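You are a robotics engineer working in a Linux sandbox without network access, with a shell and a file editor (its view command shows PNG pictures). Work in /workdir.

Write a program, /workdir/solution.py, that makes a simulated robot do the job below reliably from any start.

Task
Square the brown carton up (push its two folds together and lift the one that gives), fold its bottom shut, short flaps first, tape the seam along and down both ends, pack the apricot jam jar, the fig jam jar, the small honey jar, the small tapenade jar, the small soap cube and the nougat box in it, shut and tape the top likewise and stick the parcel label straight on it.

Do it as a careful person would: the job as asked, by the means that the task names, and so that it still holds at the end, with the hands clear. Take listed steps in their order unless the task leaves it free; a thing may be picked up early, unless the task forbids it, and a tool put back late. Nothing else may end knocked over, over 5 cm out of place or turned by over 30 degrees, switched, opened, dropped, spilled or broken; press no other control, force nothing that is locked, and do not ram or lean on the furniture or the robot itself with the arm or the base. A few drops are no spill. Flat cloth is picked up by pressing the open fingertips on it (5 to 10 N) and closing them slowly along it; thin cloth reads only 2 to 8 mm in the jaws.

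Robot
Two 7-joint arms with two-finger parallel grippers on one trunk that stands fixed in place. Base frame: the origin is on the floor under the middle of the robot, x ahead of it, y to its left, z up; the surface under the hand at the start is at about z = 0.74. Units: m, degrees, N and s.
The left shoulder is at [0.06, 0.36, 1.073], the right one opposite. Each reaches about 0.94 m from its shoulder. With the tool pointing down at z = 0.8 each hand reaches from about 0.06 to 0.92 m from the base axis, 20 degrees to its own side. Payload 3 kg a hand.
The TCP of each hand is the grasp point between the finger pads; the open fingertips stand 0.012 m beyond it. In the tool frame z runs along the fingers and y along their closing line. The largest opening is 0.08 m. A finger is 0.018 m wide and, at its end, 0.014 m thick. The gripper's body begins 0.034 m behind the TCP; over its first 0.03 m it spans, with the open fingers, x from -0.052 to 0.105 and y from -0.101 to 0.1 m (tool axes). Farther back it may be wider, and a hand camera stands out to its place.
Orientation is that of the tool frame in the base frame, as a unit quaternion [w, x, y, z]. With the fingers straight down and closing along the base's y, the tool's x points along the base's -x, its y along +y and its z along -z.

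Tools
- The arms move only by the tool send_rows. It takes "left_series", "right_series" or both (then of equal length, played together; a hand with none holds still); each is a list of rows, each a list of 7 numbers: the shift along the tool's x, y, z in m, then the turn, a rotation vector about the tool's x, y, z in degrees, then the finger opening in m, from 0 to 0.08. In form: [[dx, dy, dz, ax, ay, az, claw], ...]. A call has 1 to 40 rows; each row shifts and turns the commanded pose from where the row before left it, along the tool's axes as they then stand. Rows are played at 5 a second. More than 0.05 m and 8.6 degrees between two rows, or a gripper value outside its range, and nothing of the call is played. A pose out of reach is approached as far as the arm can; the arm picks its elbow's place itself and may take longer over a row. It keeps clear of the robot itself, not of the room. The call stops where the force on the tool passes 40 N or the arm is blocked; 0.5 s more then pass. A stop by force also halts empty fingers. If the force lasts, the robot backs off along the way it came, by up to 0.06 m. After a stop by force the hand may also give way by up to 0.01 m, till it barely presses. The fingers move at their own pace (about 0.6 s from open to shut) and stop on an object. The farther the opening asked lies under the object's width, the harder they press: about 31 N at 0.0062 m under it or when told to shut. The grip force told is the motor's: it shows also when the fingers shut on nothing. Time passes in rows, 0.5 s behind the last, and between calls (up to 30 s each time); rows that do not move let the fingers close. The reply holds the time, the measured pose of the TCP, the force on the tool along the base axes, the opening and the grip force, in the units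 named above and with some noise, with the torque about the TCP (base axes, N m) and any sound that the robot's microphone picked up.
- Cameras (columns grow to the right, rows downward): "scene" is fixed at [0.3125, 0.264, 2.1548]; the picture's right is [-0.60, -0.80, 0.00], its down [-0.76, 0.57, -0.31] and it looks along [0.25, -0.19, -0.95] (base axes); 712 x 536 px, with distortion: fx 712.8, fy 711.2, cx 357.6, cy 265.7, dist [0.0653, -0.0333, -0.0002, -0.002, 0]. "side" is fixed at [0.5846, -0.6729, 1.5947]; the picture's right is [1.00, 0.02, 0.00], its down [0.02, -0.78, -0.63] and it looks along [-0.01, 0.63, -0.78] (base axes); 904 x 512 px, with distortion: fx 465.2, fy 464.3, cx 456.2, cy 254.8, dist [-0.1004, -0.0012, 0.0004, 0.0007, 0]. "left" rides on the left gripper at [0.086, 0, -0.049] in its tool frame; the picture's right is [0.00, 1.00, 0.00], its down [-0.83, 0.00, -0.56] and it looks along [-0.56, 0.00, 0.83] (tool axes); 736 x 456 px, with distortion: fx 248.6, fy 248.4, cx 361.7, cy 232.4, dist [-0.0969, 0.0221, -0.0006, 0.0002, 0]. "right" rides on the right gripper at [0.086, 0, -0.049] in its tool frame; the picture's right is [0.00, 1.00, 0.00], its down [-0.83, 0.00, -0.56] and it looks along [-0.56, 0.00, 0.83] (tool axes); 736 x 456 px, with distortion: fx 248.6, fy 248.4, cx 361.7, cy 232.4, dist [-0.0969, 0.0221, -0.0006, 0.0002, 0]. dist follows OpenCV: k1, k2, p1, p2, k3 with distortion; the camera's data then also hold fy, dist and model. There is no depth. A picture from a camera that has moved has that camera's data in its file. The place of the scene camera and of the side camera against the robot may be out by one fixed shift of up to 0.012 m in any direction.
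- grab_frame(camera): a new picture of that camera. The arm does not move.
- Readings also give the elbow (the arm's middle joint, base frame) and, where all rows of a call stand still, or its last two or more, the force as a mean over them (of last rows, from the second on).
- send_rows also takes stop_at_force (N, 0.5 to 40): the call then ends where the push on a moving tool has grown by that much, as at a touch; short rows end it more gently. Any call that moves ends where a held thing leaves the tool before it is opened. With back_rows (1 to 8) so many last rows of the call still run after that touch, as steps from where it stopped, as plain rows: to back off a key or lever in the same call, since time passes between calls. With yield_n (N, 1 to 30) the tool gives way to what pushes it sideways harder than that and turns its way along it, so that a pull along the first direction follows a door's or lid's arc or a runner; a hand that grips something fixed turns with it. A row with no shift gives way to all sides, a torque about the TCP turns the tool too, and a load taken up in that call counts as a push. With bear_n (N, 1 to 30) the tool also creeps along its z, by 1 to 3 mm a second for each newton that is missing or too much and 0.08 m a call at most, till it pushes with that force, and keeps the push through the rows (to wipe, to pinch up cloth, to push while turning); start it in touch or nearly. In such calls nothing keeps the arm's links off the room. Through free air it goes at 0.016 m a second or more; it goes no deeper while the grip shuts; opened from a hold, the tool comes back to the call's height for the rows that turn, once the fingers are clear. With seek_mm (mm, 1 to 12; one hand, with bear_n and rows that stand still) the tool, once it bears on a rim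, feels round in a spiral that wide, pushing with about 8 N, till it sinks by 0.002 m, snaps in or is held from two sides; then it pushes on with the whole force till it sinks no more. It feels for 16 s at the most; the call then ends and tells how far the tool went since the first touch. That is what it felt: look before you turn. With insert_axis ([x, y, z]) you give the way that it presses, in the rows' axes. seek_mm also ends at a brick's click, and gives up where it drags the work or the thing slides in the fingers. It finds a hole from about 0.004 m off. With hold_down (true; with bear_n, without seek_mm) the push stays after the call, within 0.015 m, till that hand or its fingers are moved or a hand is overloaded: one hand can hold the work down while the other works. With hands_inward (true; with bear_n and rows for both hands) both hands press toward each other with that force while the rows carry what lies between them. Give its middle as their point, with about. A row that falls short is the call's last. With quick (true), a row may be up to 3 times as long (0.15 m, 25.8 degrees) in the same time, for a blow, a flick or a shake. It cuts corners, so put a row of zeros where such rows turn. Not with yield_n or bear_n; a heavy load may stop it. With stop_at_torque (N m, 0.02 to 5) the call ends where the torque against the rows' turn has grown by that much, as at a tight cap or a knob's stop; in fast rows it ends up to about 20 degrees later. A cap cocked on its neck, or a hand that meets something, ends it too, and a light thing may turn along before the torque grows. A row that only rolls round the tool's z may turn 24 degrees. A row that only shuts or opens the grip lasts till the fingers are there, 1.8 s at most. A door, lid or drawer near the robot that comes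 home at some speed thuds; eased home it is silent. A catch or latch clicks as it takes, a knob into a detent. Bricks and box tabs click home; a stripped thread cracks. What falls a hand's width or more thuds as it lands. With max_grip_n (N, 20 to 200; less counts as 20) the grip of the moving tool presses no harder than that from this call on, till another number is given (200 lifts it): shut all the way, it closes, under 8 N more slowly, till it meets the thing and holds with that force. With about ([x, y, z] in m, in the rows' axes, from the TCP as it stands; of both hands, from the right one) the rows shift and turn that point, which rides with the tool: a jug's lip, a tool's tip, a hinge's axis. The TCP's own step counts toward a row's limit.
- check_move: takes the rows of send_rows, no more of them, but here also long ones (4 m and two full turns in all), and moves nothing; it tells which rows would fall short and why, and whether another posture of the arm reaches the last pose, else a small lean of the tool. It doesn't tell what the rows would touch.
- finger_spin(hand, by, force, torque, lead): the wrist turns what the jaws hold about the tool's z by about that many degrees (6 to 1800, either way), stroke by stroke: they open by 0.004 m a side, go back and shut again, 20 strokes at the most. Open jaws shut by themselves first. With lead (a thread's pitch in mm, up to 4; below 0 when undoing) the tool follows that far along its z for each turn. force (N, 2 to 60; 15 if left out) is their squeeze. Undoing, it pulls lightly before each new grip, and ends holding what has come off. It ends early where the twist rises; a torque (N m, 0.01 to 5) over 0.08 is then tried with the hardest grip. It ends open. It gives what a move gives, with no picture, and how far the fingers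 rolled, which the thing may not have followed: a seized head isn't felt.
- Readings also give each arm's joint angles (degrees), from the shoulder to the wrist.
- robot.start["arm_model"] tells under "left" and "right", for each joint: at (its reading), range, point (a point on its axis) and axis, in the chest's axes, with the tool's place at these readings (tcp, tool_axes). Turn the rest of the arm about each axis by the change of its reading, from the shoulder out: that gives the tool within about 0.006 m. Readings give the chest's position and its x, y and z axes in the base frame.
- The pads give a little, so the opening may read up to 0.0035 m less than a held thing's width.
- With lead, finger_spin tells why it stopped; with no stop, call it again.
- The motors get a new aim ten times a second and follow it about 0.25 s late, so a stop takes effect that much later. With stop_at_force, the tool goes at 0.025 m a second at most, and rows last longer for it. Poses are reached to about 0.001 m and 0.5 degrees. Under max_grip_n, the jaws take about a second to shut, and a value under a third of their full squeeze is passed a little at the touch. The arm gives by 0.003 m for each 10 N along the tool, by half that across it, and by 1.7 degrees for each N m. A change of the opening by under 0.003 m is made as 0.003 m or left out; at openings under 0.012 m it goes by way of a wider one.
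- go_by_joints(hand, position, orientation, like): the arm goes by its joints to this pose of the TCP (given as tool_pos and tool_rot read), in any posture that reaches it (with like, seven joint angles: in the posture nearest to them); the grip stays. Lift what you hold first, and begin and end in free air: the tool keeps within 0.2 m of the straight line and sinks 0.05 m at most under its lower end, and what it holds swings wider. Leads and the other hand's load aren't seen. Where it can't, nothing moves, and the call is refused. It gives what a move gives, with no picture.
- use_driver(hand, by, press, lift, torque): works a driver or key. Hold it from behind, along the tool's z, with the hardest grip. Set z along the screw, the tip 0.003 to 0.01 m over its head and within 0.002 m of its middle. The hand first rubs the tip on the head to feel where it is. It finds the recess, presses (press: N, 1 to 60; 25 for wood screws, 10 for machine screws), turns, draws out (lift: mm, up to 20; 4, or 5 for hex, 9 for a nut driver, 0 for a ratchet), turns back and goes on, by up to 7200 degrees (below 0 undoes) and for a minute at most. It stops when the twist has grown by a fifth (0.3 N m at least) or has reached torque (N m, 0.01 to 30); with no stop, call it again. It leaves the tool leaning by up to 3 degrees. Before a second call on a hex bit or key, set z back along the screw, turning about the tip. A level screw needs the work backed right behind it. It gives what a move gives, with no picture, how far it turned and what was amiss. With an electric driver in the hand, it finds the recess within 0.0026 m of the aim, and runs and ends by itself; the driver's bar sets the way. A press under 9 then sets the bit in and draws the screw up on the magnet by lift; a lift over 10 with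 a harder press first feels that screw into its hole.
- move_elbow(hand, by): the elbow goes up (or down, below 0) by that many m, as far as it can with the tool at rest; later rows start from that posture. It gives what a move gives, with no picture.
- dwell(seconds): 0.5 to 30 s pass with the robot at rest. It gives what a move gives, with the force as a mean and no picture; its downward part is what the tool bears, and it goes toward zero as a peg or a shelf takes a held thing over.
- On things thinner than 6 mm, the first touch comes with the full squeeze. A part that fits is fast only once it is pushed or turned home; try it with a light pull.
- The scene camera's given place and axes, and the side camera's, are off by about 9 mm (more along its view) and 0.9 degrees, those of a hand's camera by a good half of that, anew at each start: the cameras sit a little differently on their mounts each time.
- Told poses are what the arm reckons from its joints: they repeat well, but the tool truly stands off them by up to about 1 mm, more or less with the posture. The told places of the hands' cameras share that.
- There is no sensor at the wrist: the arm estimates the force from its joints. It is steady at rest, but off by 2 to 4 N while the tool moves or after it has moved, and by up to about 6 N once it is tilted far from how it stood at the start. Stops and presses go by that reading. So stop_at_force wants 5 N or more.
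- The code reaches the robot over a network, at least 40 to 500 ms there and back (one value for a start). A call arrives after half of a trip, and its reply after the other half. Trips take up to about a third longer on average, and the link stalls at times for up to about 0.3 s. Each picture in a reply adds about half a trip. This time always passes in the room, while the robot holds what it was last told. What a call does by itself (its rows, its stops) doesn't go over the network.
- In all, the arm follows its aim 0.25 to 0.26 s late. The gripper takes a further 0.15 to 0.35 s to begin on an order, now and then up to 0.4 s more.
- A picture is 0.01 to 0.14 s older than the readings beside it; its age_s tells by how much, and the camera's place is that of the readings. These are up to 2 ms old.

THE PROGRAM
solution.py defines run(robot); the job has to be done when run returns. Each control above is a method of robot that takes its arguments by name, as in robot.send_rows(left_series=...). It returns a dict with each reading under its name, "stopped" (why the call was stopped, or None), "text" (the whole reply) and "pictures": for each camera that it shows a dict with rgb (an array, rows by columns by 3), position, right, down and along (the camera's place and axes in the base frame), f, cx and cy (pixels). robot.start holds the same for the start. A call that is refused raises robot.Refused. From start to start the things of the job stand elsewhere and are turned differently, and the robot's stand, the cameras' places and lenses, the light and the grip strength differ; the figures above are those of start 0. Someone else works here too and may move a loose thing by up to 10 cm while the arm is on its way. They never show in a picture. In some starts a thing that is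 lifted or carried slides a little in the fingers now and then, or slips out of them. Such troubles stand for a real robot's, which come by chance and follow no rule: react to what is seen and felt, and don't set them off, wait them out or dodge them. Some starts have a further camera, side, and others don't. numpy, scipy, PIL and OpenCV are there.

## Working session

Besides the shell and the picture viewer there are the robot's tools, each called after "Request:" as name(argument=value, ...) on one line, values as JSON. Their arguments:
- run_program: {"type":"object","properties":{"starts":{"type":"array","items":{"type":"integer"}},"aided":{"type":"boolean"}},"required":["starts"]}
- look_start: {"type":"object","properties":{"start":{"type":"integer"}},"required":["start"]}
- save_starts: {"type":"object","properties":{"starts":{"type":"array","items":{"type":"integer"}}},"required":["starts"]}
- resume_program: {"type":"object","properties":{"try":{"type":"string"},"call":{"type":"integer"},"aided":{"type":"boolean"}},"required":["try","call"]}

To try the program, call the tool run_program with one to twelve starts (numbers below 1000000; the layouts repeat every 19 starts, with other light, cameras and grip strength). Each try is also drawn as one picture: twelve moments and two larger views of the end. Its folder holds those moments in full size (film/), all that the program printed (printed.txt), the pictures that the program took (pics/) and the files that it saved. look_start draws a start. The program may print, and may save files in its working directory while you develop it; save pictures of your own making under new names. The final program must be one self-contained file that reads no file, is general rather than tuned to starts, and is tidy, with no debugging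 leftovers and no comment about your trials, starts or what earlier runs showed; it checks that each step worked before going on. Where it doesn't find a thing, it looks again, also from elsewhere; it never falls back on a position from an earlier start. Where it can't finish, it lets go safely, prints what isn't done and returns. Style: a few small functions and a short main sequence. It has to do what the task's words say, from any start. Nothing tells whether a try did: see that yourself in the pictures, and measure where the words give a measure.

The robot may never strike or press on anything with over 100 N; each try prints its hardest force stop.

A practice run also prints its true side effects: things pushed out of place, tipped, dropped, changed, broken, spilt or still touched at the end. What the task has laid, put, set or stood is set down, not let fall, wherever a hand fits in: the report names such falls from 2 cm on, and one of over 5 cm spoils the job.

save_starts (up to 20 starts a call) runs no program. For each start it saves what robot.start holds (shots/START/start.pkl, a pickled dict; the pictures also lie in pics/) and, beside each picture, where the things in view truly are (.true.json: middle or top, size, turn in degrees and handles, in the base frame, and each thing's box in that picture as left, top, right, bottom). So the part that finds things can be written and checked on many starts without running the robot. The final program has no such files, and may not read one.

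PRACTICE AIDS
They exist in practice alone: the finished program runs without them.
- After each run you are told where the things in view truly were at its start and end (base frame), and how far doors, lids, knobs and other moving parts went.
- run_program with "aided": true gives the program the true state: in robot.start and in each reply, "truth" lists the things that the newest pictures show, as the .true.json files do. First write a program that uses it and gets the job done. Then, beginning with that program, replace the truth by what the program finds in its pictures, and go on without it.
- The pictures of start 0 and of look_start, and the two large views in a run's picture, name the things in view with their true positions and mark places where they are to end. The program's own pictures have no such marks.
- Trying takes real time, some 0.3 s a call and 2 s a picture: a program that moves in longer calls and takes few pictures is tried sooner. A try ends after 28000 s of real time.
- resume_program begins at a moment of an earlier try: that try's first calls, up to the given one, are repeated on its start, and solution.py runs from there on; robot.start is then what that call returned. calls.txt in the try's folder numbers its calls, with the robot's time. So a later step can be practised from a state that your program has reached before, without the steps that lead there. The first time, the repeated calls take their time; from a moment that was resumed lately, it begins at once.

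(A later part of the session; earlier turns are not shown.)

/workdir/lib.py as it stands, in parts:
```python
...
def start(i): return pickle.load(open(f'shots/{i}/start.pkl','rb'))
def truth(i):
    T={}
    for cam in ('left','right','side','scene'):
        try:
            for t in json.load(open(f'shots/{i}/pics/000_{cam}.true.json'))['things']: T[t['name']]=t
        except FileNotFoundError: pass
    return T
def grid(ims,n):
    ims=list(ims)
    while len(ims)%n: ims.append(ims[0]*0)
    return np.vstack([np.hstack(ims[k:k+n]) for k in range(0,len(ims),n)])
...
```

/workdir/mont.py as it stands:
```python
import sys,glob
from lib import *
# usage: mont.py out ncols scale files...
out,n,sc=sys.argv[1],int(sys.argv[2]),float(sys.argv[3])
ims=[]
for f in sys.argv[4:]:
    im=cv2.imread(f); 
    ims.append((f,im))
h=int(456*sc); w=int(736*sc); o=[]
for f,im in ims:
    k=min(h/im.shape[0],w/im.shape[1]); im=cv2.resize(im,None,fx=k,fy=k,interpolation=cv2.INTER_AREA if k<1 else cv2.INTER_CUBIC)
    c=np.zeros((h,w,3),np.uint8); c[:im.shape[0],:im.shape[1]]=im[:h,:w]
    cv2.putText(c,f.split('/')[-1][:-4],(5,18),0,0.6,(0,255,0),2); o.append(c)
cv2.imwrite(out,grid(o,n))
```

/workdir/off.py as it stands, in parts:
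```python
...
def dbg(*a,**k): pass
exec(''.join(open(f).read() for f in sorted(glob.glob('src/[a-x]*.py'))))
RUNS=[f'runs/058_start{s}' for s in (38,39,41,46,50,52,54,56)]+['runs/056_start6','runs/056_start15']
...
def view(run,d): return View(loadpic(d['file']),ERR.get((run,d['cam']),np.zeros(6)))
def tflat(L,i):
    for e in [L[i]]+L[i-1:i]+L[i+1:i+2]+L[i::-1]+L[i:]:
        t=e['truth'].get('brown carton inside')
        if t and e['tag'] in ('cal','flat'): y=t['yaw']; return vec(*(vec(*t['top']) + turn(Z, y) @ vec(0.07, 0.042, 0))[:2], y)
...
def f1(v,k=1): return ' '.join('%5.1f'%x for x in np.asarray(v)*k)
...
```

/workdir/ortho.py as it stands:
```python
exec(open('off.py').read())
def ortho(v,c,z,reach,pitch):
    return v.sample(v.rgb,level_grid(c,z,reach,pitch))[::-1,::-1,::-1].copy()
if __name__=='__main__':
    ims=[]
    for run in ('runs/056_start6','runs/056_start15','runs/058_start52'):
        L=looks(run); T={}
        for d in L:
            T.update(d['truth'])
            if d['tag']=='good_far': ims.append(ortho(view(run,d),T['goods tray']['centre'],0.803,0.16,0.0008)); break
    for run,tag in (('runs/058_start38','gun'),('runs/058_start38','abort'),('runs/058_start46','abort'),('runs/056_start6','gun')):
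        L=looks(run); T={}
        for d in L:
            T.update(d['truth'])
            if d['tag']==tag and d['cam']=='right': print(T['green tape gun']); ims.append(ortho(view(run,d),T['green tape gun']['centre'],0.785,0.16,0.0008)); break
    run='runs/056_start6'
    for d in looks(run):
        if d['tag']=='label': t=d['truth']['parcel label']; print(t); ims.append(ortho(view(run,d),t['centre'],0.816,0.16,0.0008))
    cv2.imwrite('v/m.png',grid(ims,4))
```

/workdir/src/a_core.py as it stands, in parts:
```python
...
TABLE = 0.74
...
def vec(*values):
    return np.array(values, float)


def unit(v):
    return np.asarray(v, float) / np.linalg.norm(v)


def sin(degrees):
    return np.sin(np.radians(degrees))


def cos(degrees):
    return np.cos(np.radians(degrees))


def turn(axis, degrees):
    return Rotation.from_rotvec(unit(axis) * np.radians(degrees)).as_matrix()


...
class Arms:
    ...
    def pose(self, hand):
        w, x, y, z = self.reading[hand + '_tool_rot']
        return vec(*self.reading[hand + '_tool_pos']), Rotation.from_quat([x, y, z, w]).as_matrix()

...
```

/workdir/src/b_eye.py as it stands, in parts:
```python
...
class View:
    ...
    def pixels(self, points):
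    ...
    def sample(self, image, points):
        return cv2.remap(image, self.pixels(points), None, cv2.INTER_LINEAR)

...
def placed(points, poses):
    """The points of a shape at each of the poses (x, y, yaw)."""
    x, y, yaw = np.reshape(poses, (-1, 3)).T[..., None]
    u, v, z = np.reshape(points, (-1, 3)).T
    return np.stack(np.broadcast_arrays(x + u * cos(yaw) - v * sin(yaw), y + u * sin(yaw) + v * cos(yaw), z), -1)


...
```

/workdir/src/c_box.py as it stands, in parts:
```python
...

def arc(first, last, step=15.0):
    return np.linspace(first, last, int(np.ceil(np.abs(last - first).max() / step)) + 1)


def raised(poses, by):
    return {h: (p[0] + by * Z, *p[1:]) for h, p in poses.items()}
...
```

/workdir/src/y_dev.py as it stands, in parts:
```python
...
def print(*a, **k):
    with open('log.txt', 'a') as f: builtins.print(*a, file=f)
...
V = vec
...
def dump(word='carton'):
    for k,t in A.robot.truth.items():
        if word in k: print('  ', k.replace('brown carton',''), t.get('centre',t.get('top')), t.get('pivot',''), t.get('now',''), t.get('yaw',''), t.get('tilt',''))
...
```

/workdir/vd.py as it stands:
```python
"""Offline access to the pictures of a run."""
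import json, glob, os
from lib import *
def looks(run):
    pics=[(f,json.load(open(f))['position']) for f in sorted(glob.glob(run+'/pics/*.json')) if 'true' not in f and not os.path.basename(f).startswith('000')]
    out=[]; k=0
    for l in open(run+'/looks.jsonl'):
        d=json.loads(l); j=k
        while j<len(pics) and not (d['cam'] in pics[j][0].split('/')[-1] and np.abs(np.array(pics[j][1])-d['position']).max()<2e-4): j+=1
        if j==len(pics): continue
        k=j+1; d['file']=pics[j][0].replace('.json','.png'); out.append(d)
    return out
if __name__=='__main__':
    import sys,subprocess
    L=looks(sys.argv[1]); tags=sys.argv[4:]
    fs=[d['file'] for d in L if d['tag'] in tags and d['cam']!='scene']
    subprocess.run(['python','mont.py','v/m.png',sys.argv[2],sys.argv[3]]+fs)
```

View /workdir/v/m.png

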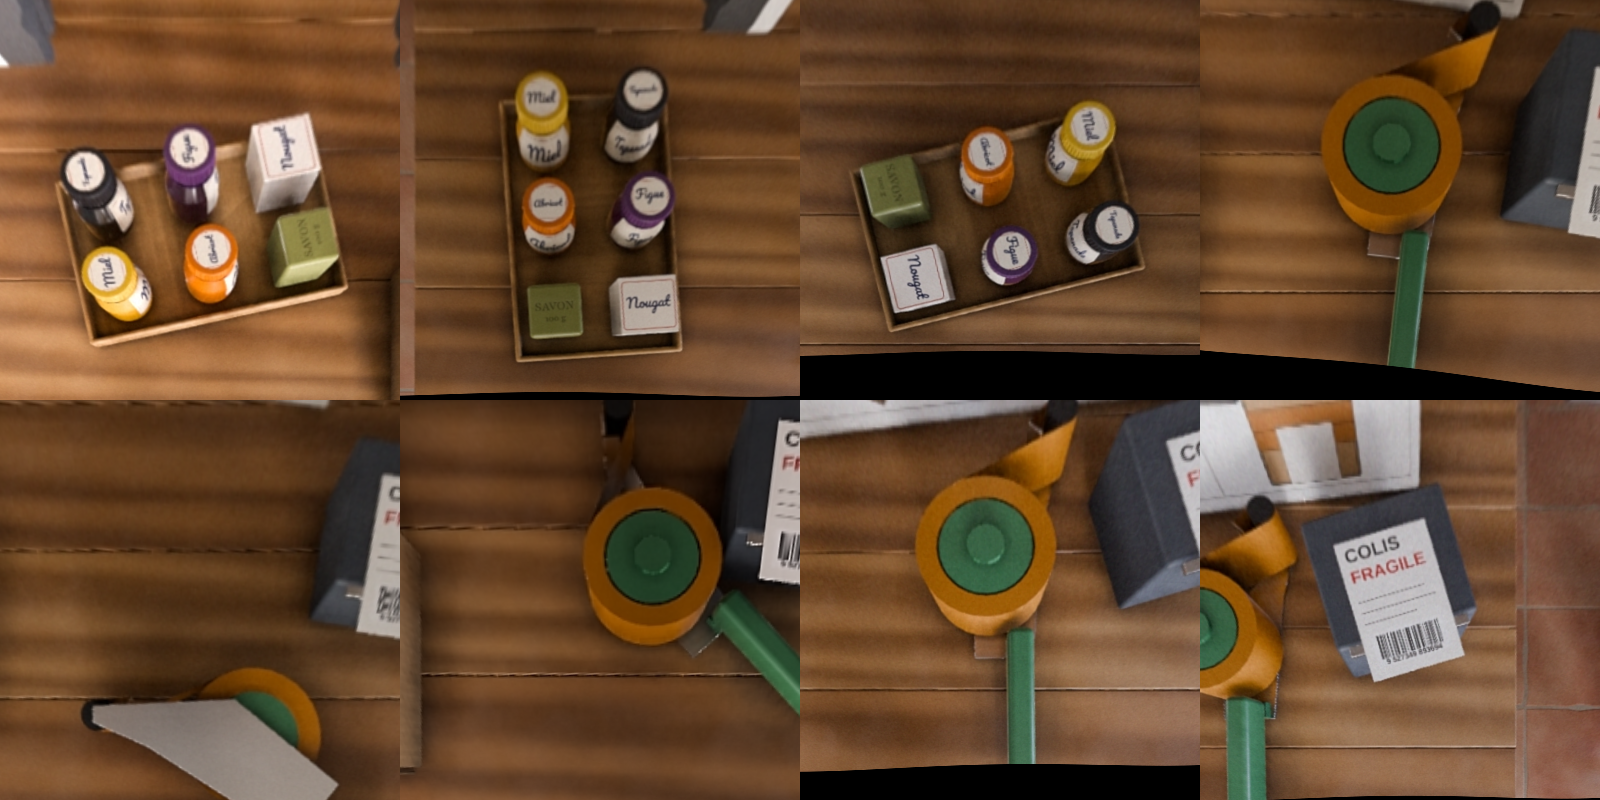

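```bash
cd /workdir; cat > t_col.py <<'E'
exec(open('off.py').read())
def circ(r,z,n=24): a=np.linspace(0,360,n,endpoint=False); return np.c_[r*cos(a),r*sin(a),a*0+z]
SP={'apricot jam jar':[('orange',circ(0.0185,0.803)),('disc',circ(0.011,0.803))],'fig jam jar':[('purple',circ(0.0185,0.803))],'small honey jar':[('yellow',circ(0.0185,0.803))],'small tapenade jar':[('black',circ(0.0185,0.803))],
 'small soap cube':[('olive',circ(0.016,0.79))],'nougat box':[('nougat',circ(0.016,0.785))],'green tape gun':[('hub',circ(0.025,0.798)+(0.035,0.0075,0)),('roll',circ(0.046,0.798)+(0.035,0.0075,0)),('handle',np.c_[np.linspace(-0.14,-0.04,9),[-0.016]*9,[0.784]*9])],
 'parcel label':[('label',circ(0.02,0.816))],'label feeder':[('feeder',np.array([(u,v,0.815) for u in(-0.05,0.05) for v in (-0.03,0,0.03)]))]}
R={}
for run in RUNS:
    L=looks(run); T={}
    for d in L:
        if d['tag'] in('cal','flat'): T.update(d['truth'])
    for d in L[:12]:
        v=view(run,d); g=v.rgb.astype(np.float32)
        ref=np.median(g[435:450,200:540].reshape(-1,3),0); R.setdefault('REF',[]).append(np.r_[ref,ref])
        for k,sp in SP.items():
            if k not in T: continue
            for n,p in sp:
                P=placed(p,(*T[k]['centre'][:2],T[k]['yaw'])); px=v.pixels(P)[0]
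                if ((px>0)&(px<(736,300))).all() and np.linalg.norm(P[0,0,:2]-v.place[:2])<0.25: R.setdefault(n,[]).append(np.r_[np.median(v.sample(g,P)[0],0),ref])
        tr=tflat(L,10)
        for n,P in (('card',placed(circ(0.07,0.749),tr)),('wood',placed(circ(0.03,0.74),(0.47,0.4*np.sign(v.place[1]),0)))):
            px=v.pixels(P)[0]
            if ((px>0)&(px<(736,300))).all(): R.setdefault(n,[]).append(np.r_[np.median(v.sample(g,P)[0],0),ref])
for k,r in R.items():
    r=np.array(r); l=np.log(r[:,:3]+12); f=np.c_[l[:,0]-l[:,1],l[:,1]-l[:,2],l[:,1]]; l=np.log(r[:,3:]+12); w=f-np.c_[l[:,0]-l[:,1],l[:,1]-l[:,2],l[:,1]]
    print('%-7s'%k,len(r),np.median(r[:,:3],0).astype(int),'raw',f1(np.median(f,0),10),'sd',f1(f.std(0),10),'| wb',f1(np.median(w,0),10),'sd',f1(w.std(0),10))
E
python t_col.py
```

```text
REF     120 [182 166 162] raw   0.6   0.3  51.8 sd   1.2   1.4   4.3 | wb   0.0   0.0   0.0 sd   0.0   0.0   0.0
card    81 [125  90  57] raw   2.9   3.8  46.3 sd   0.3   0.5   1.3 | wb   2.6   3.6  -6.2 sd   1.3   1.4   3.6
wood    100 [109  75  47] raw   3.5   3.7  44.7 sd   1.0   0.6   1.5 | wb   2.9   3.3  -7.4 sd   1.5   1.6   4.2
handle  50 [49 87 56] raw  -4.8   3.6  46.0 sd   3.7   0.7   1.7 | wb  -5.2   3.4  -7.0 sd   3.7   1.1   3.6
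orange  32 [143  72  12] raw   6.2  12.2  44.3 sd   0.4   2.2   1.7 | wb   5.1  10.9  -4.1 sd   1.3   2.8   4.3
disc    32 [174 165 157] raw   0.6   0.5  51.8 sd   0.2   0.2   1.3 | wb  -0.3   0.3   2.9 sd   1.3   1.6   4.2
purple  36 [58 35 57] raw   4.4  -4.0  38.7 sd   0.5   0.7   1.7 | wb   3.5  -4.5 -10.2 sd   1.4   1.7   4.2
yellow  23 [149 114  26] raw   2.5  12.1  48.4 sd   0.2   2.7   1.8 | wb   1.2  10.5   1.2 sd   1.3   3.2   4.2
black   26 [32 26 24] raw   1.4   0.5  36.5 sd   0.5   0.8   1.9 | wb   0.7   0.1 -12.5 sd   1.4   1.7   4.3
olive   35 [93 94 49] raw   0.4   5.8  46.7 sd   0.3   0.5   1.7 | wb  -0.9   5.6  -1.6 sd   1.4   1.7   4.2
nougat  41 [177 170 168] raw   0.4   0.3  52.0 sd   0.2   0.2   1.0 | wb  -0.6   0.2   3.4 sd   1.4   1.6   4.4
hub     29 [43 72 44] raw  -4.9   4.0  44.3 sd   4.1   0.8   2.4 | wb  -5.1   3.9  -7.9 sd   4.2   1.3   4.1
roll    25 [124  71   0] raw   5.0  18.2  44.2 sd   0.8   6.2   1.9 | wb   3.8  17.5  -7.9 sd   1.3   6.2   4.0
label   15 [187 182 174] raw   0.5   0.3  52.7 sd   0.2   0.2   0.8 | wb   0.0   0.0  -0.1 sd   0.9   0.8   3.7
feeder  16 [42 44 49] raw  -0.2  -0.6  40.4 sd   0.3   0.3   0.9 | wb  -0.5  -0.8 -12.3 sd   0.9   0.9   3.5
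```

```bash
cd /workdir; cat > t_o.py <<'E'
from ortho import *
def local(v,pose,z,ur,vr,p=0.0005):
    U,W=np.meshgrid(np.arange(*ur,p),np.arange(vr[1],vr[0],-p)); P=placed(np.stack([U,W,U*0+z],-1),pose)[0].reshape(*U.shape,3)
    im=v.sample(v.rgb,P)[:,:,::-1].copy(); im=np.clip(im*1.4,0,255).astype(np.uint8)
    for u in np.arange(-0.16,0.17,0.02):
        for w in np.arange(-0.08,0.09,0.02): cv2.circle(im,(int((u-ur[0])/p),int((vr[1]-w)/p)),3 if abs(u)+abs(w)<1e-6 else 1,(255,255,0),-1)
    return im
ims=[]
run='runs/058_start38'; L=looks(run); T={}
for d in L:
    T.update(d['truth'])
    if d['tag'] in('gun','gun_far'): g=T['green tape gun']; ims.append(local(view(run,d),(*g['centre'][:2],g['yaw']),0.798 if d['tag']=='gun' else 0.78,(-0.18,0.18),(-0.09,0.09)))
    if d['tag']=='abort' and d['cam']!='left': ims.append(local(view(run,d),(0.465,-0.29,125-5),0.798,(-0.18,0.18),(-0.09,0.09)))
cv2.imwrite('v/m.png',grid(ims,2))
E
python t_o.py; grep -i "gun" runs/058_start38/printed.txt | head
```

```text
(no output)
```

View /workdir/v/m.png

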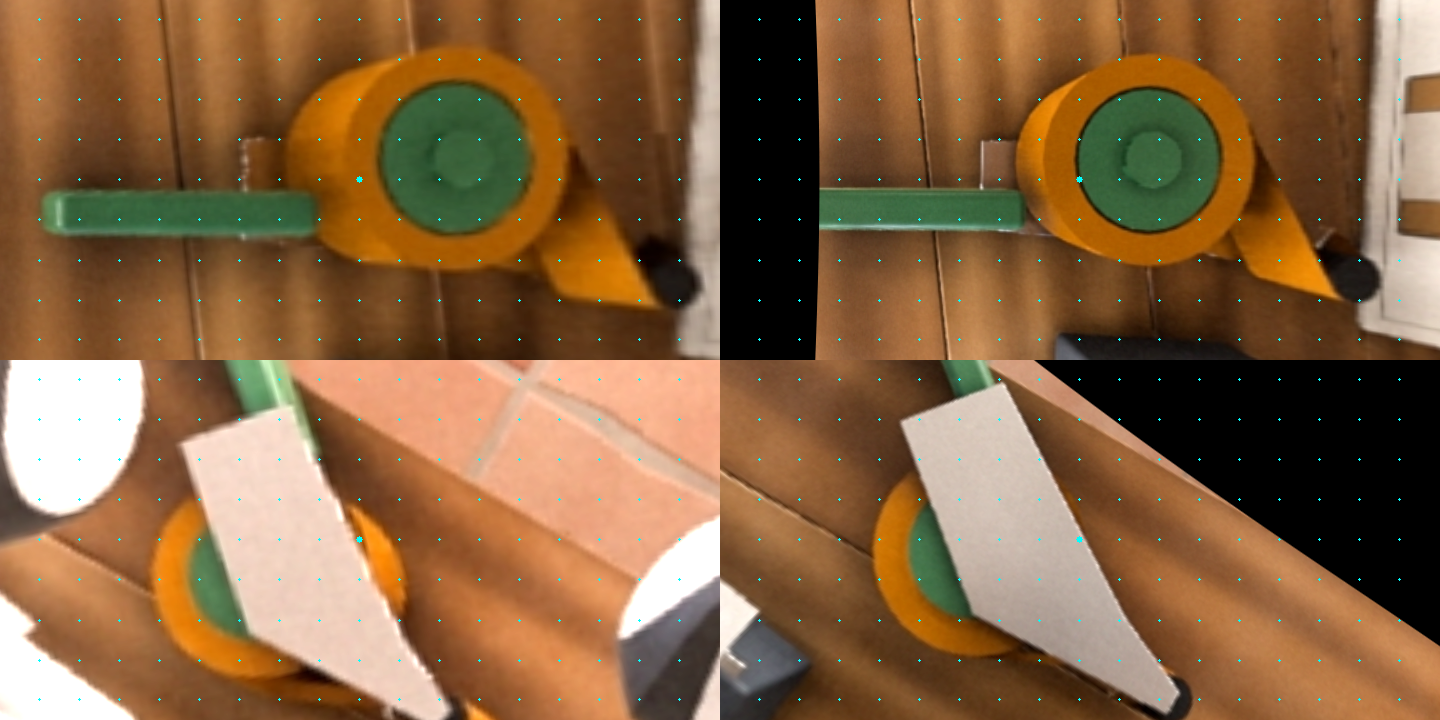

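```bash
cd /workdir; cat > src/b_eye.py <<'E'


# ---------------------------------------------------------------- cameras

# logarithms of red over green, green over blue, and green
COLOURS = {'white': (0.05, 0.04, 5.2), 'black': (0.1, 0.03, 3.6), 'steel': (0.08, 0.05, 4.9), 'slate': (-0.02, -0.06, 4.0),
           'green': (-0.5, 0.38, 4.5), 'olive': (0.03, 0.58, 4.65), 'purple': (0.44, -0.4, 3.9),
           'orange': (0.58, 1.0, 4.45), 'yellow': (0.25, 1.0, 4.85)}


class View:
    """A picture with its camera, whose place on its mount is put right by `error` (shift, turn)."""

    def __init__(self, picture, error=np.zeros(6)):
        told = Rotation.from_matrix(np.column_stack([picture[k] for k in ('right', 'down', 'along')]))
        self.place = picture['position'] + told.apply(error[:3])
        self.axes = (told * Rotation.from_rotvec(error[3:])).as_matrix()
        self.focus = vec(picture['f'], picture.get('fy', picture['f']))
        self.centre, self.dist = vec(picture['cx'], picture['cy']), vec(*picture.get('dist', [0] * 5))
        self.rgb, self.maps = np.ascontiguousarray(picture['rgb'], np.uint8), {}

    def pixels(self, points):
        local = (points - self.place) @ self.axes
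        depth = np.maximum(local[..., 2], 1e-3)
        x, y = local[..., 0] / depth, local[..., 1] / depth
        k1, k2, p1, p2, k3 = self.dist
        r2 = np.minimum(x * x + y * y, 5)
        scale = 1 + r2 * (k1 + r2 * (k2 + r2 * k3)) + 2 * (p1 * y + p2 * x)
        return (np.stack([x * scale + p2 * r2, y * scale + p1 * r2], -1) * self.focus + self.centre).astype(np.float32)

    def on_table(self, pixels):
        plain = (np.reshape(pixels, (-1, 1, 2)).astype(float) - self.centre) / self.focus
        plain = cv2.undistortPointsIter(plain, np.eye(3), self.dist, None, None, (3, 20, 1e-9))[:, 0]
        rays = np.c_[plain, np.ones(len(plain))] @ self.axes.T
        return self.place + rays * (TABLE - self.place[2]) / rays[:, 2:]

    def feature(self, kind):
        """Per pixel: its likeness to a colour, or for 'edge' the clearness of an edge as a vector at twice its angle."""
        red, green, blue = cv2.split(np.log(cv2.GaussianBlur(self.rgb.astype(np.float32), (0, 0), 0.7) + 12))
        if kind in COLOURS:
            tones = np.dstack([red - green, np.minimum(green - blue, 1), green])
            return np.exp(-(((tones - COLOURS[kind]) / (0.2, 0.3, 0.9)) ** 2).sum(2)).astype(np.float32)
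        gy, gx = np.gradient(np.dstack([0.3 * red + 0.5 * green + 0.2 * blue, 2 * (red - green), green - blue]), axis=(0, 1))
        strength = (gx * gx + gy * gy).sum(2, keepdims=True)
        return np.dstack([(gx * gx - gy * gy).sum(2), (2 * gx * gy).sum(2)]) / (strength + 0.001)

    def read(self, kind, pixels, blur=1):
        if (kind, blur) not in self.maps:
            self.maps[kind, blur] = cv2.GaussianBlur(self.feature(kind), (0, 0), blur)
        return cv2.remap(self.maps[kind, blur], pixels, None, cv2.INTER_LINEAR)


def table_features(view):
    """Features of the picture as seen from straight above: their places, pixels and marks."""
    steps = np.arange(-0.32, 0.32, 0.001)
    grid = np.stack(np.broadcast_arrays(0.64 + steps[:, None], 0.28 * np.sign(view.place[1]) + steps, TABLE), -1)
    plan = cv2.remap(cv2.cvtColor(view.rgb, cv2.COLOR_RGB2GRAY), view.pixels(grid), None, cv2.INTER_LINEAR)
    points, marks = cv2.SIFT_create(3000, contrastThreshold=0.008, enable_precise_upscale=True).detectAndCompute(plan, None)
    places = grid[0, 0] + 0.001 * np.array([(p.pt[1], p.pt[0], 0) for p in points])
    return places, view.pixels(places), marks


def mount_error(pictures):
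    """The shift and turn of a hand's camera that make its pictures agree with each other."""
    pairs = []
    for (i, a), (j, b) in combinations(enumerate(table_features(View(p)) for p in pictures), 2):
        near = (np.abs(a[0][:, None, :2] - b[0][:, :2]).max(2) < 0.05).astype(np.uint8)
        same = [m[0] for m in cv2.BFMatcher().knnMatch(a[2], b[2], 2, near)
                if len(m) == 2 and m[0].distance < 0.7 * m[1].distance]
        if same:
            pairs.append((i, j, a[1][[m.queryIdx for m in same]], b[1][[m.trainIdx for m in same]]))

    def misses(error, flatness):
        views, out = [View(p, error) for p in pictures], [0.1 * error]
        for i, j, a, b in pairs:
            a, b, base = views[i].on_table(a), views[j].on_table(b), views[i].place - views[j].place
            way = base - (a - views[i].place) * base[2] / (TABLE - views[i].place[2])
            way /= np.linalg.norm(way, axis=1, keepdims=True)       # a feature above the table misses only this way
            out += [np.cross(a - b, way)[:, 2], flatness * ((a - b) * way).sum(1)]
        return np.concatenate(out)

    error = np.zeros(6)
    for scale, flatness in ((0.003, 0), (0.001, 0), (0.0006, 0.5)):
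        error = least_squares(misses, error, loss='arctan', f_scale=scale, args=(flatness,)).x
    return error


# ---------------------------------------------------------------- fitting shapes to pictures

# short strokes along a thing's edges, points of known colour, panels (corner, side, side) that may hide strokes
Shape = namedtuple('Shape', 'lines spots panels', defaults=({}, ()))


def placed(points, poses):
    """The points of a shape at each of the poses (x, y, yaw)."""
    x, y, yaw = np.reshape(poses, (-1, 3)).T[..., None]
    u, v, z = np.reshape(points, (-1, 3)).T
    return np.stack(np.broadcast_arrays(x + u * cos(yaw) - v * sin(yaw), y + u * sin(yaw) + v * cos(yaw), z), -1)


def strokes(*lines):
    """Cuts lines, each given by its corners, into short strokes."""
    out = []
    for corners in lines:
        for a, b in zip(corners, corners[1:]):
            points = np.linspace(a, b, int(np.linalg.norm(b - a) / 0.008) + 2)
            out.append(np.stack([points[:-1], points[1:]], 1))
    return np.vstack(out)


def ring(x, y, z, radius, first=0, last=360):
    return np.array([(x + radius * cos(a), y + radius * sin(a), z) for a in arc(first, last)])


def oblong(half_x, half_y, z):
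    return np.array([(u * half_x, v * half_y, z) for u, v in ((1, 1), (-1, 1), (-1, -1), (1, -1), (1, 1))])


def of_panels(panels):
    return Shape(strokes(*([o, o + a, o + a + b, o + b, o] for o, a, b in panels)), panels=panels)


def in_sight(shape, pose, view):
    """The strokes that none of the shape's panels hides."""
    eye = turn(Z, -pose[2]) @ (view.place - vec(*pose[:2], 0))
    middles, seen = shape.lines.mean(1), np.ones(len(shape.lines), bool)
    for origin, a, b in shape.panels:
        local = np.linalg.inv(np.column_stack([a, b, unit(np.cross(a, b))]))
        near, far = local @ (eye - origin), (middles - origin) @ local.T
        hit = near + (far - near) * near[2] / (near[2] - far[:, 2:] + 1e-9)
        seen &= (far[:, 2] * np.sign(near[2]) > -0.004) | (np.abs(hit[:, :2] - 0.5).max(1) > 0.5)
    return shape.lines[seen]


def clarity(view, lines, poses, blur):
    """How well the picture's edges follow each of the strokes at each of the poses, from -1 to 1."""
    ends = view.pixels(placed(lines, poses))
    u, v = np.moveaxis(ends[:, 1::2] - ends[:, ::2], -1, 0)
    edge = view.read('edge', (ends[:, 1::2] + ends[:, ::2]) / 2, blur)
    return (edge[..., 0] * (v * v - u * u) - edge[..., 1] * 2 * u * v) / (u * u + v * v + 1e-6)


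def fit(views, shape, guess, spans):
    """The pose within `spans` of the guess at which the shape matches the views best, and how well it does."""
    sights = [(view, in_sight(shape, guess, view)) for view in views]

    def merit(poses, blur, skip=1):
        out = []
        for part in np.array_split(poses, len(poses) // 1000 + 1):
            edges = np.hstack([clarity(view, lines[::skip], part, blur) for view, lines in sights]).mean(1)
            colours = [np.mean([view.read(colour, view.pixels(placed(points, part)), blur).mean(1) for view in views], 0)
                       for colour, points in shape.spots.items()]
            out.append(np.prod([np.maximum(edges, 0), *colours], 0) ** (1 / (1 + len(colours))))
        return np.concatenate(out)

    pitch = vec(0.007, 0.007, 0.8 / np.abs(shape.lines[..., :2]).max() ** 0.9)
    poses = guess + np.array(list(product(*(p * np.arange(-(s // p), s // p + 1) for s, p in zip(spans, pitch)))))
    poses = poses[np.argsort(-merit(poses, 4, sum(len(lines) for _, lines in sights) // 120 + 1))[:60]]
    steps = np.array(list(product((0, -1, 1), repeat=3))) * pitch * np.sign(spans)
    for blur, size in ((2.5, 0.5), (1.5, 0.3), (1, 0.15), (1, 0.1), (1, 0.05), (1, 0.03)):
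        around = poses[:, None] + size * steps
        merits = merit(around.reshape(-1, 3), blur).reshape(len(poses), -1)
        order = np.argsort(-merits.max(1))[:len(poses) // 3 + 1]
        poses = around[order, merits[order].argmax(1)]
    return poses[0], merits.max()


# ---------------------------------------------------------------- the shapes of the things

FLAP = 0.07
HALF_LONG, HALF_WIDE = 0.1015, 0.0715      # centre to the middle of a wall
ON_FLAPS, ON_BOTTOM = 0.1665, 0.098        # height of the shut upper face
TRAY, FEEDER = TABLE + 0.005, TABLE + 0.0755

Good = namedtuple('Good', 'name colour width height grip slot')
GOODS = [Good('apricot jam jar', 'orange', 0.041, 0.058, 0.017, (1, -1)),
         Good('fig jam jar', 'purple', 0.041, 0.058, 0.017, (1, 1)),
         Good('small honey jar', 'yellow', 0.041, 0.058, 0.017, (-1, -1)),
         Good('small tapenade jar', 'black', 0.041, 0.058, 0.017, (-1, 1)),
         Good('small soap cube', 'olive', 0.046, 0.045, 0.014, (0, -1)),
         Good('nougat box', 'white', 0.05, 0.04, 0.012, (0, 1))]


def flat_shape():
    """The upper layer of the flat carton: a short and a long wall with their flaps."""
    panels = []
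    for first, width, hinge, z in ((-0.17, 0.14, 0.0445, 0.0085), (-0.03, 0.2, 0.0475, 0.0105)):
        panels.append((vec(first, -hinge, TABLE + z), width * X, 2 * hinge * Y))
        panels += [(vec(first + 0.003, s * hinge, TABLE + z), (width - 0.006) * X, s * FLAP * Y) for s in (-1, 1)]
    return of_panels(panels)


def lying_shape(half_y, half_z, ends):
    """The carton lying open toward the robot, with flaps standing out from these ends."""
    corners, panels = oblong(half_y, half_z, 0)[:, [2, 0, 1]] + (TABLE + half_z) * Z, []
    for a, b in zip(corners, corners[1:]):
        slot = 0.005 * unit(b - a)
        panels.append((a - 0.047 * X, b - a, 0.094 * X))
        panels += [(a + slot + 0.047 * end * X, b - a - 2 * slot, FLAP * end * X) for end in ends]
    return of_panels(panels)


def box_shape(height, angles):
    """The standing carton with its upper flaps (near, far, left, right) at these angles: 0 is upright, 90 shut."""
    corners = oblong(HALF_LONG + 0.001, HALF_WIDE + 0.001, TABLE + 0.001)
    panels = [(a, b - a, (height - 0.003) * Z) for a, b in zip(corners, corners[1:])]
    for side, angle in zip((-X, X, Y, -Y), angles):
        reach, half, sunk = (HALF_LONG, 0.067, 0.0045) if side[0] else (HALF_WIDE, 0.097, 0.0015)
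        edge = half * np.cross(Z, side)
        panels.append((reach * side + (TABLE + height - sunk) * Z - edge, 2 * edge, FLAP * (Z * cos(angle) - side * sin(angle))))
    return of_panels(panels)


def gun_shape(face):
    """The tape gun with its roll up (1) or its steel plate up (-1)."""
    top, mirror = TABLE + 0.058, vec(1, face, 1)
    handle = [np.linspace((-0.15, y, TABLE + 0.038), (-0.045, y, TABLE + 0.038), 12) for y in (-0.027, -0.016, -0.005)]
    if face > 0:
        lines = [ring(0.035, 0.009, top - 0.003, r) for r in (0.0365, 0.054)]
        spots = {'green': np.vstack([handle[1], ring(0.035, 0.009, top, 0.028)]), 'orange': ring(0.035, 0.009, top, 0.046)}
    else:
        plate = [(-0.038, 0.022), (-0.037, -0.032), (0.099, -0.045), (0.14, -0.055), (0.145, -0.046), (0.063, 0.0255)]
        lines = [np.c_[plate + plate[:1], [top] * 7], ring(0.035, 0.009, top - 0.005, 0.054, 20, 160)]
        spots = {'green': handle[1], 'orange': ring(0.035, 0.009, top - 0.005, 0.046, 40, 140),
                 'steel': ring(0.02, -0.007, top, 0.018)}
    return Shape(strokes(*lines, *handle[::2]) * mirror, {colour: points * mirror for colour, points in spots.items()})


def good_shape(good, floor):
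    top, half = floor + good.height, good.width / 2
    if good.slot[0]:
        return Shape(strokes(ring(0, 0, top, half), ring(0, 0, top, 0.016)),
                     {good.colour: ring(0, 0, top, 0.0185), 'white': ring(0, 0, top, 0.012)})
    return Shape(strokes(oblong(half, half, top)), {good.colour: strokes(oblong(half - 0.006, half - 0.006, top))[:, 0]})


def label_shape(z, ground=None):
    spots = {'white': strokes(oblong(0.053, 0.034, z))[:, 0]}
    if ground:
        spots[ground] = np.array([(x, y, z) for x in (-0.02, 0, 0.02, 0.04) for y in (-0.048, 0.048)])
    return Shape(strokes(oblong(0.057, 0.038, z)), spots)
E
python - <<'E'
s=open('src/a_core.py').read()
s=s.replace('''def turn(axis, degrees):''','''def arc(first, last, step=15.0):
    return np.linspace(first, last, int(np.ceil(np.abs(last - first).max() / step)) + 1)


def turn(axis, degrees):''')
open('src/a_core.py','w').write(s)
s=open('off.py').read().replace("src/[a-x]*.py","src/[ab]*.py"); open('off.py','w').write(s)
E
cat > t_th.py <<'E'
exec(open('off.py').read())
R={}
def wrap(d,per): d=d.copy(); d[2]=(d[2]+per/2)%per-per/2 if per else 0; return d
for run in RUNS:
    L=looks(run); T={}
    for d in L:
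        if d['tag'] in('cal','flat'): T.update(d['truth'])
    gone=[]; n=0
    for i,d in enumerate(L):
        if d['cam']=='scene': continue
        tag=d['tag']; T.update({k:t for k,t in d['truth'].items() if 'gun' not in k or tag=='gun'}); v=view(run,d)
        def test(key,name,shape,guess,spans,per,dy=0):
            if name not in T: return
            t=time.time(); p,m=fit([v],shape,guess,spans); tr=vec(*T[name]['centre'][:2],T[name]['yaw']+dy)
            R.setdefault(key,[]).append(np.r_[wrap(p-tr,per)*K,m,time.time()-t])
        if d['cam']=='left' and (i in(0,10) or tag=='good_far' and n<6):
            for k,g in enumerate(GOODS):
                if i>10 and k!=n: continue
                test((g.colour,'far' if i>10 else i),g.name,good_shape(g,TRAY),vec(0.7,0.3,0),(0.22,0.26,0 if g.slot[0] else 45),0 if g.slot[0] else 90)
            n+=i>10
        if tag=='good_near' and n<=6:
            g=GOODS[n-1]; test((g.colour,'near'),g.name,good_shape(g,TRAY),vec(*T[g.name]['centre'][:2],0),(0.1,0.1,0 if g.slot[0] else 45),0 if g.slot[0] else 90)
        if tag=='t_raised' and d['cam']=='left':
            for g in GOODS: test((g.colour,'absent'),g.name,good_shape(g,TRAY),vec(0.7,0.35,0),(0.22,0.2,0 if g.slot[0] else 45),0 if g.slot[0] else 90)
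        if d['cam']=='right' and (i in (1,11) or tag in('gun','gun_far')):
            test(('gun',tag),'green tape gun',gun_shape(1),vec(0.6,-0.3,0),(0.15,0.2,40),360)
            if tag=='gun_far': test(('gun-',tag),'green tape gun',gun_shape(-1),vec(0.6,-0.3,0),(0.15,0.2,180),360)
        if d['cam']=='right' and (i in (1,9) or tag in('label','label_far')): test(('label',tag+str(i*(i<10))),'parcel label',label_shape(FEEDER,'slate'),vec(0.66,-0.45,0),(0.15,0.2,45),360,90)
        if tag=='abort' and d['cam']=='right' and run[-2:] in('38','46','39'):
            print(run,[(f1(p,K),round(m,2)) for p,m in (fit([v],gun_shape(f),vec(0.6,-0.3,0),(0.2,0.2,180)) for f in(1,-1))])
for k,r in R.items(): r=np.array(r); print('%-24s'%str(k),'%2d'%len(r),'med',f1(np.median(r,0)[:3]),'max',f1(abs(r).max(0)[:3]),'m %.2f-%.2f t %.1f'%(r[:,3].min(),r[:,3].max(),r[:,4].mean()))
E
time python t_th.py
```

```text
runs/058_start38 [('470.0 -355.7  27.8', np.float32(0.32)), ('464.8 -353.8  52.6', np.float32(0.71))]
runs/058_start39 [('637.0 -385.8  29.2', np.float32(0.64)), ('643.6 -376.9  45.4', np.float32(0.36))]
runs/058_start46 [('644.6 -314.7  44.7', np.float32(0.92)), ('801.7 -272.7  24.7', np.float32(0.35))]
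('orange', 0)            10 med  -1.8  -0.4   0.0 max   4.9   2.2   0.0 m 0.49-0.65 t 0.3
('purple', 0)            10 med  -1.8   0.3   0.0 max   4.9   3.0   0.0 m 0.54-0.75 t 0.1
('yellow', 0)            10 med  -1.7   0.1   0.0 max   4.4   3.5   0.0 m 0.49-0.70 t 0.1
('black', 0)             10 med  -2.1  -0.1   0.0 max   5.1   2.8   0.0 m 0.58-0.77 t 0.1
('olive', 0)             10 med  -2.9  -0.0   0.0 max   5.0   3.5   1.2 m 0.65-0.83 t 0.2
('white', 0)             10 med  -1.0  -0.5   0.0 max   2.4   2.4   1.0 m 0.75-0.85 t 0.1
('gun', 'cal')           10 med  -2.3   0.4   0.4 max  20.5  92.7  13.8 m 0.78-0.90 t 0.9
('label', 'cal1')        10 med  -0.6   0.2  -0.3 max   2.3   2.5   0.8 m 0.75-0.92 t 0.4
('label', 'cal9')        10 med  -0.6   0.2  -0.1 max   2.0   2.6   0.7 m 0.66-0.94 t 0.5
('orange', 10)           10 med  -0.7  -0.8   0.0 max   3.5   1.5   0.0 m 0.60-0.80 t 0.3
('purple', 10)           10 med  -0.6  -0.5   0.0 max   3.4   1.7   0.0 m 0.64-0.85 t 0.1
('yellow', 10)           10 med  -0.8  -0.1   0.0 max   3.1   1.9   0.0 m 0.59-0.84 t 0.1
('black', 10)            10 med  -1.3  -0.6   0.0 max   3.9   0.9   0.0 m 0.64-0.87 t 0.1
('olive', 10)            10 med  -1.6  -1.6  -0.7 max   4.0   4.2   1.6 m 0.67-0.85 t 0.1
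('white', 10)            10 med  -0.4  -0.7   0.3 max   1.3   1.8   1.2 m 0.79-0.89 t 0.1
('gun', 'flat')          10 med   0.3   2.3   0.8 max  18.2  93.4  14.9 m 0.81-0.92 t 1.1
('gun', 'gun_far')        9 med  -2.3  -0.8   0.6 max   5.3   2.4   2.4 m 0.77-0.91 t 1.1
('gun-', 'gun_far')       9 med 106.9 -13.2  20.8 max 145.9  78.1  85.9 m 0.14-0.28 t 2.3
('gun', 'gun')            9 med   1.3   0.0   0.7 max   2.1   3.4   2.1 m 0.78-0.90 t 0.9
('orange', 'far')         3 med   0.5  -0.1   0.0 max   1.0   1.0   0.0 m 0.83-0.89 t 0.3
('orange', 'near')        3 med   0.5   0.0   0.0 max   0.7   2.1   0.0 m 0.85-0.88 t 0.3
('purple', 'far')         3 med  -0.6  -0.5   0.0 max   1.9   1.0   0.0 m 0.83-0.85 t 0.3
('purple', 'near')        3 med  -0.1  -0.2   0.0 max   0.2   0.7   0.0 m 0.85-0.88 t 0.3
('yellow', 'far')         3 med   0.4  -0.2   0.0 max   1.1   0.4   0.0 m 0.87-0.92 t 0.3
('yellow', 'near')        3 med   0.4   0.4   0.0 max   0.5   1.8   0.0 m 0.89-0.91 t 0.3
('black', 'far')          2 med  -0.7   0.2   0.0 max   1.3   0.5   0.0 m 0.79-0.80 t 0.4
('black', 'near')         2 med  -0.4   0.3   0.0 max   0.4   0.6   0.0 m 0.86-0.86 t 0.3
('olive', 'far')          2 med  -1.5  -0.4   0.6 max   1.8   0.4   1.1 m 0.78-0.84 t 0.3
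('olive', 'near')         2 med  -0.6   1.3   1.2 max   0.7   2.3   2.0 m 0.68-0.80 t 0.2
('white', 'far')          2 med   0.9   0.1   0.1 max   1.0   0.2   0.2 m 0.85-0.88 t 0.4
('white', 'near')         2 med  -0.2   0.0   0.1 max   0.3   0.2   0.2 m 0.87-0.88 t 0.3
('orange', 'absent')      2 med  15.0 378.8   0.0 max 114.4 475.0   0.0 m 0.10-0.12 t 0.3
('purple', 'absent')      2 med 247.9 404.9   0.0 max 253.7 430.4   0.0 m 0.07-0.09 t 0.1
('yellow', 'absent')      2 med 230.1 452.7   0.0 max 384.4 467.4   0.0 m 0.08-0.15 t 0.1
('black', 'absent')       2 med 384.7 411.1   0.0 max 392.1 427.8   0.0 m 0.31-0.37 t 0.1
('olive', 'absent')       2 med 120.9 394.6   9.2 max 138.9 395.6  12.4 m 0.15-0.19 t 0.1
('white', 'absent')       2 med 174.1 207.3  13.4 max 347.9 415.7  26.6 m 0.46-0.78 t 0.1
('label', 'label_far0')   2 med  -0.0   0.2  -0.1 max   0.8   0.4   0.3 m 0.88-0.93 t 0.6
('label', 'label0')       2 med  -0.6   0.3  -0.1 max   0.9   0.4   0.5 m 0.90-0.93 t 0.6
real	2m8.026s
user	1m57.733s
sys	0m10.147s
```

```bash
cd /workdir; cat > t_leaf.py <<'E'
exec(open('off.py').read())
for run in RUNS:
    L=looks(run); V=[view(run,d) for d in L[10:12]]
    sift=cv2.SIFT_create(4000); F=[sift.detectAndCompute(cv2.cvtColor(v.rgb,cv2.COLOR_RGB2GRAY),None) for v in V]
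    M=[a for a,b in cv2.BFMatcher().knnMatch(F[0][1],F[1][1],k=2) if a.distance<0.85*b.distance]; P=[]
    for m in M:
        r=[unit(v.on_table(f[0][i].pt)[0]-v.place) for v,f,i in zip(V,F,(m.queryIdx,m.trainIdx))]
        s,res,*_=np.linalg.lstsq(np.c_[r[0],-r[1]],V[1].place-V[0].place,rcond=None); p=V[0].place+s[0]*r[0]
        if res[0]<0.002**2 and 0.75<p[0]<1.1 and p[2]>0.76 and -0.4<p[1]<0.12: P.append(p)
    P=np.array(P); A=np.c_[np.ones(len(P)),P[:,1],P[:,2]-0.74]
    c=least_squares(lambda c:A@c-P[:,0],vec(0.85,0,0.3),loss='cauchy',f_scale=0.003).x; ok=abs(A@c-P[:,0])<0.004
    T={}
    for d in L[:12]: T.update(d['truth'])
    print(run[5:],ok.sum(),'x=%.3f+%.2f y+%.2f h'%tuple(c),'y',P[ok,1].min().round(2),P[ok,1].max().round(2),'z',P[ok,2].min().round(2),P[ok,2].max().round(2),'gun',T['green tape gun']['centre'][:2],'feeder',T['label feeder']['centre'][:2])
for run in RUNS[-2:]:
    d=[d for d in looks(run) if d['tag']=='t_raised'][0]; print(fit([view(run,d)],good_shape(GOODS[5],TRAY),vec(0.7,0.35,0),(0.22,0.2,45)), d['truth'].get('nougat box',{}).get('centre'))
E
python t_leaf.py; python vd.py runs/058_start52 3 0.7 gun_held good_held packed
```

```text
058_start38 31 x=0.866+0.15 y+0.58 h y -0.35 -0.04 z 0.77 0.95 gun [0.606, -0.291] feeder [0.646, -0.458]
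058_start39 31 x=0.909+0.15 y+0.58 h y -0.36 0.01 z 0.77 0.96 gun [0.664, -0.318] feeder [0.766, -0.505]
058_start41 6 x=0.898+0.02 y+0.35 h y -0.4 -0.18 z 0.76 0.92 gun [0.671, -0.344] feeder [0.715, -0.51]
058_start46 13 x=0.836+-0.06 y+0.59 h y -0.33 0.01 z 0.78 0.95 gun [0.635, -0.242] feeder [0.715, -0.407]
058_start50 27 x=0.754+-0.01 y+0.57 h y -0.4 -0.17 z 0.77 0.97 gun [0.581, -0.33] feeder [0.662, -0.509]
058_start52 7 x=0.884+-0.16 y+0.60 h y -0.29 0.02 z 0.77 0.9 gun [0.648, -0.176] feeder [0.74, -0.363]
058_start54 29 x=0.812+-0.08 y+0.58 h y -0.37 0.05 z 0.76 0.98 gun [0.622, -0.283] feeder [0.624, -0.46]
058_start56 7 x=0.761+-0.17 y+0.53 h y -0.34 -0.17 z 0.81 0.97 gun [0.59, -0.378] feeder [0.685, -0.56]
056_start6 16 x=0.753+-0.11 y+0.58 h y -0.37 -0.2 z 0.76 0.99 gun [0.603, -0.398] feeder [0.678, -0.56]
056_start15 39 x=0.894+0.33 y+0.61 h y -0.33 0.04 z 0.77 0.96 gun [0.605, -0.169] feeder [0.626, -0.361]
(array([ 0.9249,  0.3737, 26.5537]), np.float32(0.45665807)) [0.577, -0.042, 0.763]
(array([0.5782, 0.455 , 3.3192]), np.float32(0.77512)) [0.578, 0.456, 0.765]
```

View /workdir/v/m.png

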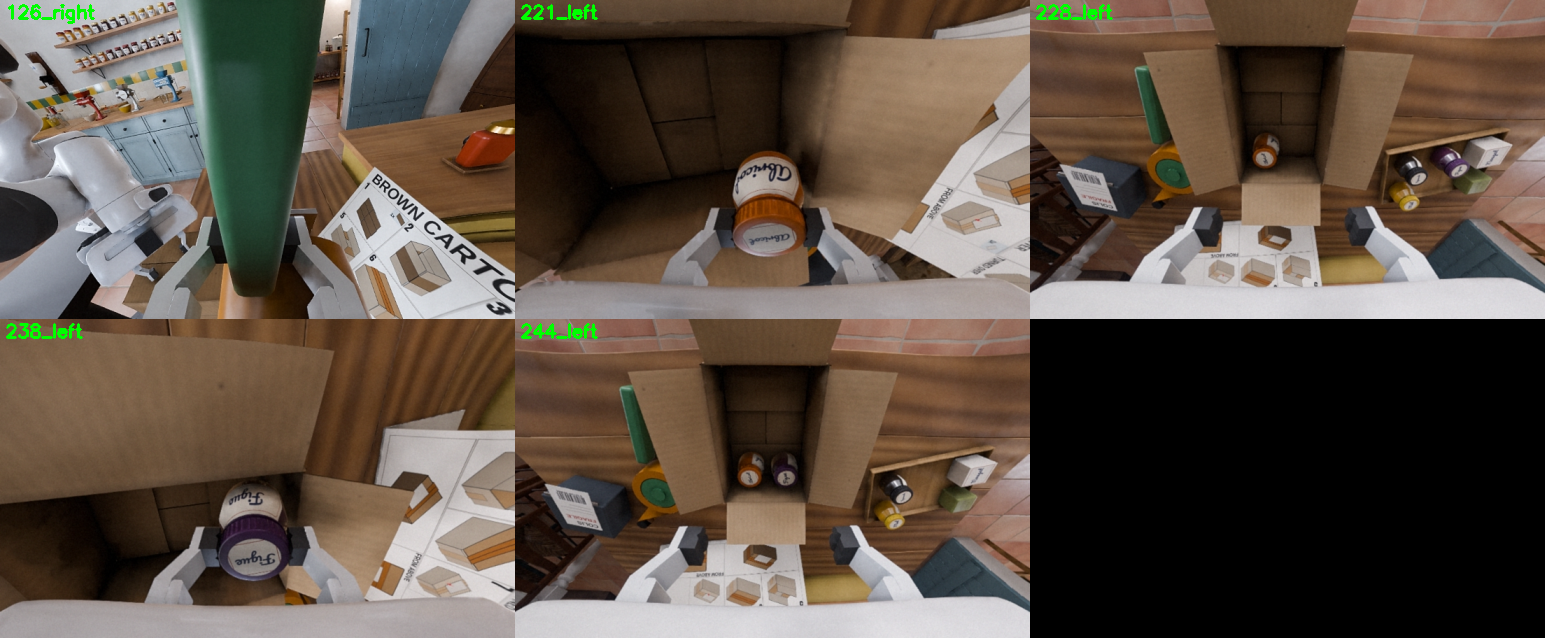

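```bash
cd /workdir; cat > t_leaf.py <<'E'
exec(open('off.py').read())
from lib import start, truth
def leaf(w,l):
    up=vec(0.5,0,0.866); o=vec(0,-w/2,TABLE+0.004); s=of_panels([(o,w*Y,l*up)])
    return Shape(s.lines,{'white':of_panels([(o+0.008*(Y+up),(w-0.016)*Y,(l-0.016)*up)]).lines[::3,0]})
run='runs/058_start46'; L=looks(run); V=[view(run,d) for d in L[:2]+L[10:12]]
best=max((fit(V,leaf(w,l),vec(0.84,-0.16,0),(0.03,0.06,8))[1],w,l) for w in (0.36,0.38,0.4,0.42,0.44) for l in (0.26,0.28,0.3,0.32)); print(best)
ims=[]; LE={}
for i in range(19):
    S=start(i); V=[View(p) for p in S['pictures'].values()]; p,m=fit(V,leaf(*best[1:]),vec(0.85,-0.15,0),(0.12,0.3,25)); T=truth(i); LE[i]=p
    e=placed(np.array([(0,best[1]/2,0),(0,-best[1]/2,0)]),p)[0]
    print(i,'m%.2f'%m,'foot',e[0,:2].round(2),e[1,:2].round(2),'gun',T.get('green tape gun',{}).get('centre',[0,0])[:2])
pickle.dump((best,LE),open('leaf.pkl','wb'))
E
python t_leaf.py
```

```text
(np.float32(0.6691041), 0.42, 0.28)
0 m0.38 foot [0.86 0.02] [ 0.78 -0.39] gun [0, 0]
1 m0.46 foot [0.89 0.05] [ 0.85 -0.37] gun [0.664, -0.318]
2 m0.43 foot [0.85 0.04] [ 0.87 -0.38] gun [0, 0]
3 m0.48 foot [ 0.87 -0.09] [ 0.92 -0.51] gun [0, 0]
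4 m0.51 foot [ 0.91 -0.06] [ 0.84 -0.47] gun [0.674, -0.336]
5 m0.47 foot [0.87 0.09] [ 0.85 -0.33] gun [0, 0]
6 m0.47 foot [ 0.77 -0.18] [ 0.82 -0.59] gun [0, 0]
7 m0.45 foot [ 0.87 -0.06] [ 0.87 -0.48] gun [0, 0]
8 m0.44 foot [0.83 0.03] [ 0.84 -0.39] gun [0.635, -0.243]
9 m0.46 foot [ 0.76 -0.05] [ 0.83 -0.46] gun [0, 0]
10 m0.44 foot [0.9  0.06] [ 0.78 -0.34] gun [0, 0]
11 m0.46 foot [ 0.84 -0.01] [ 0.94 -0.42] gun [0.648, -0.298]
12 m0.44 foot [ 0.76 -0.13] [ 0.76 -0.55] gun [0.581, -0.331]
13 m0.44 foot [0.89 0.1 ] [ 0.8  -0.32] gun [0.619, -0.202]
14 m0.46 foot [0.86 0.12] [ 0.93 -0.3 ] gun [0.648, -0.176]
15 m0.44 foot [0.92 0.07] [ 0.8  -0.33] gun [0.605, -0.169]
16 m0.52 foot [0.8  0.05] [ 0.83 -0.36] gun [0.622, -0.283]
17 m0.49 foot [0.85 0.09] [ 0.96 -0.31] gun [0.665, -0.246]
18 m0.48 foot [ 0.79 -0.15] [ 0.85 -0.56] gun [0.59, -0.378]
```

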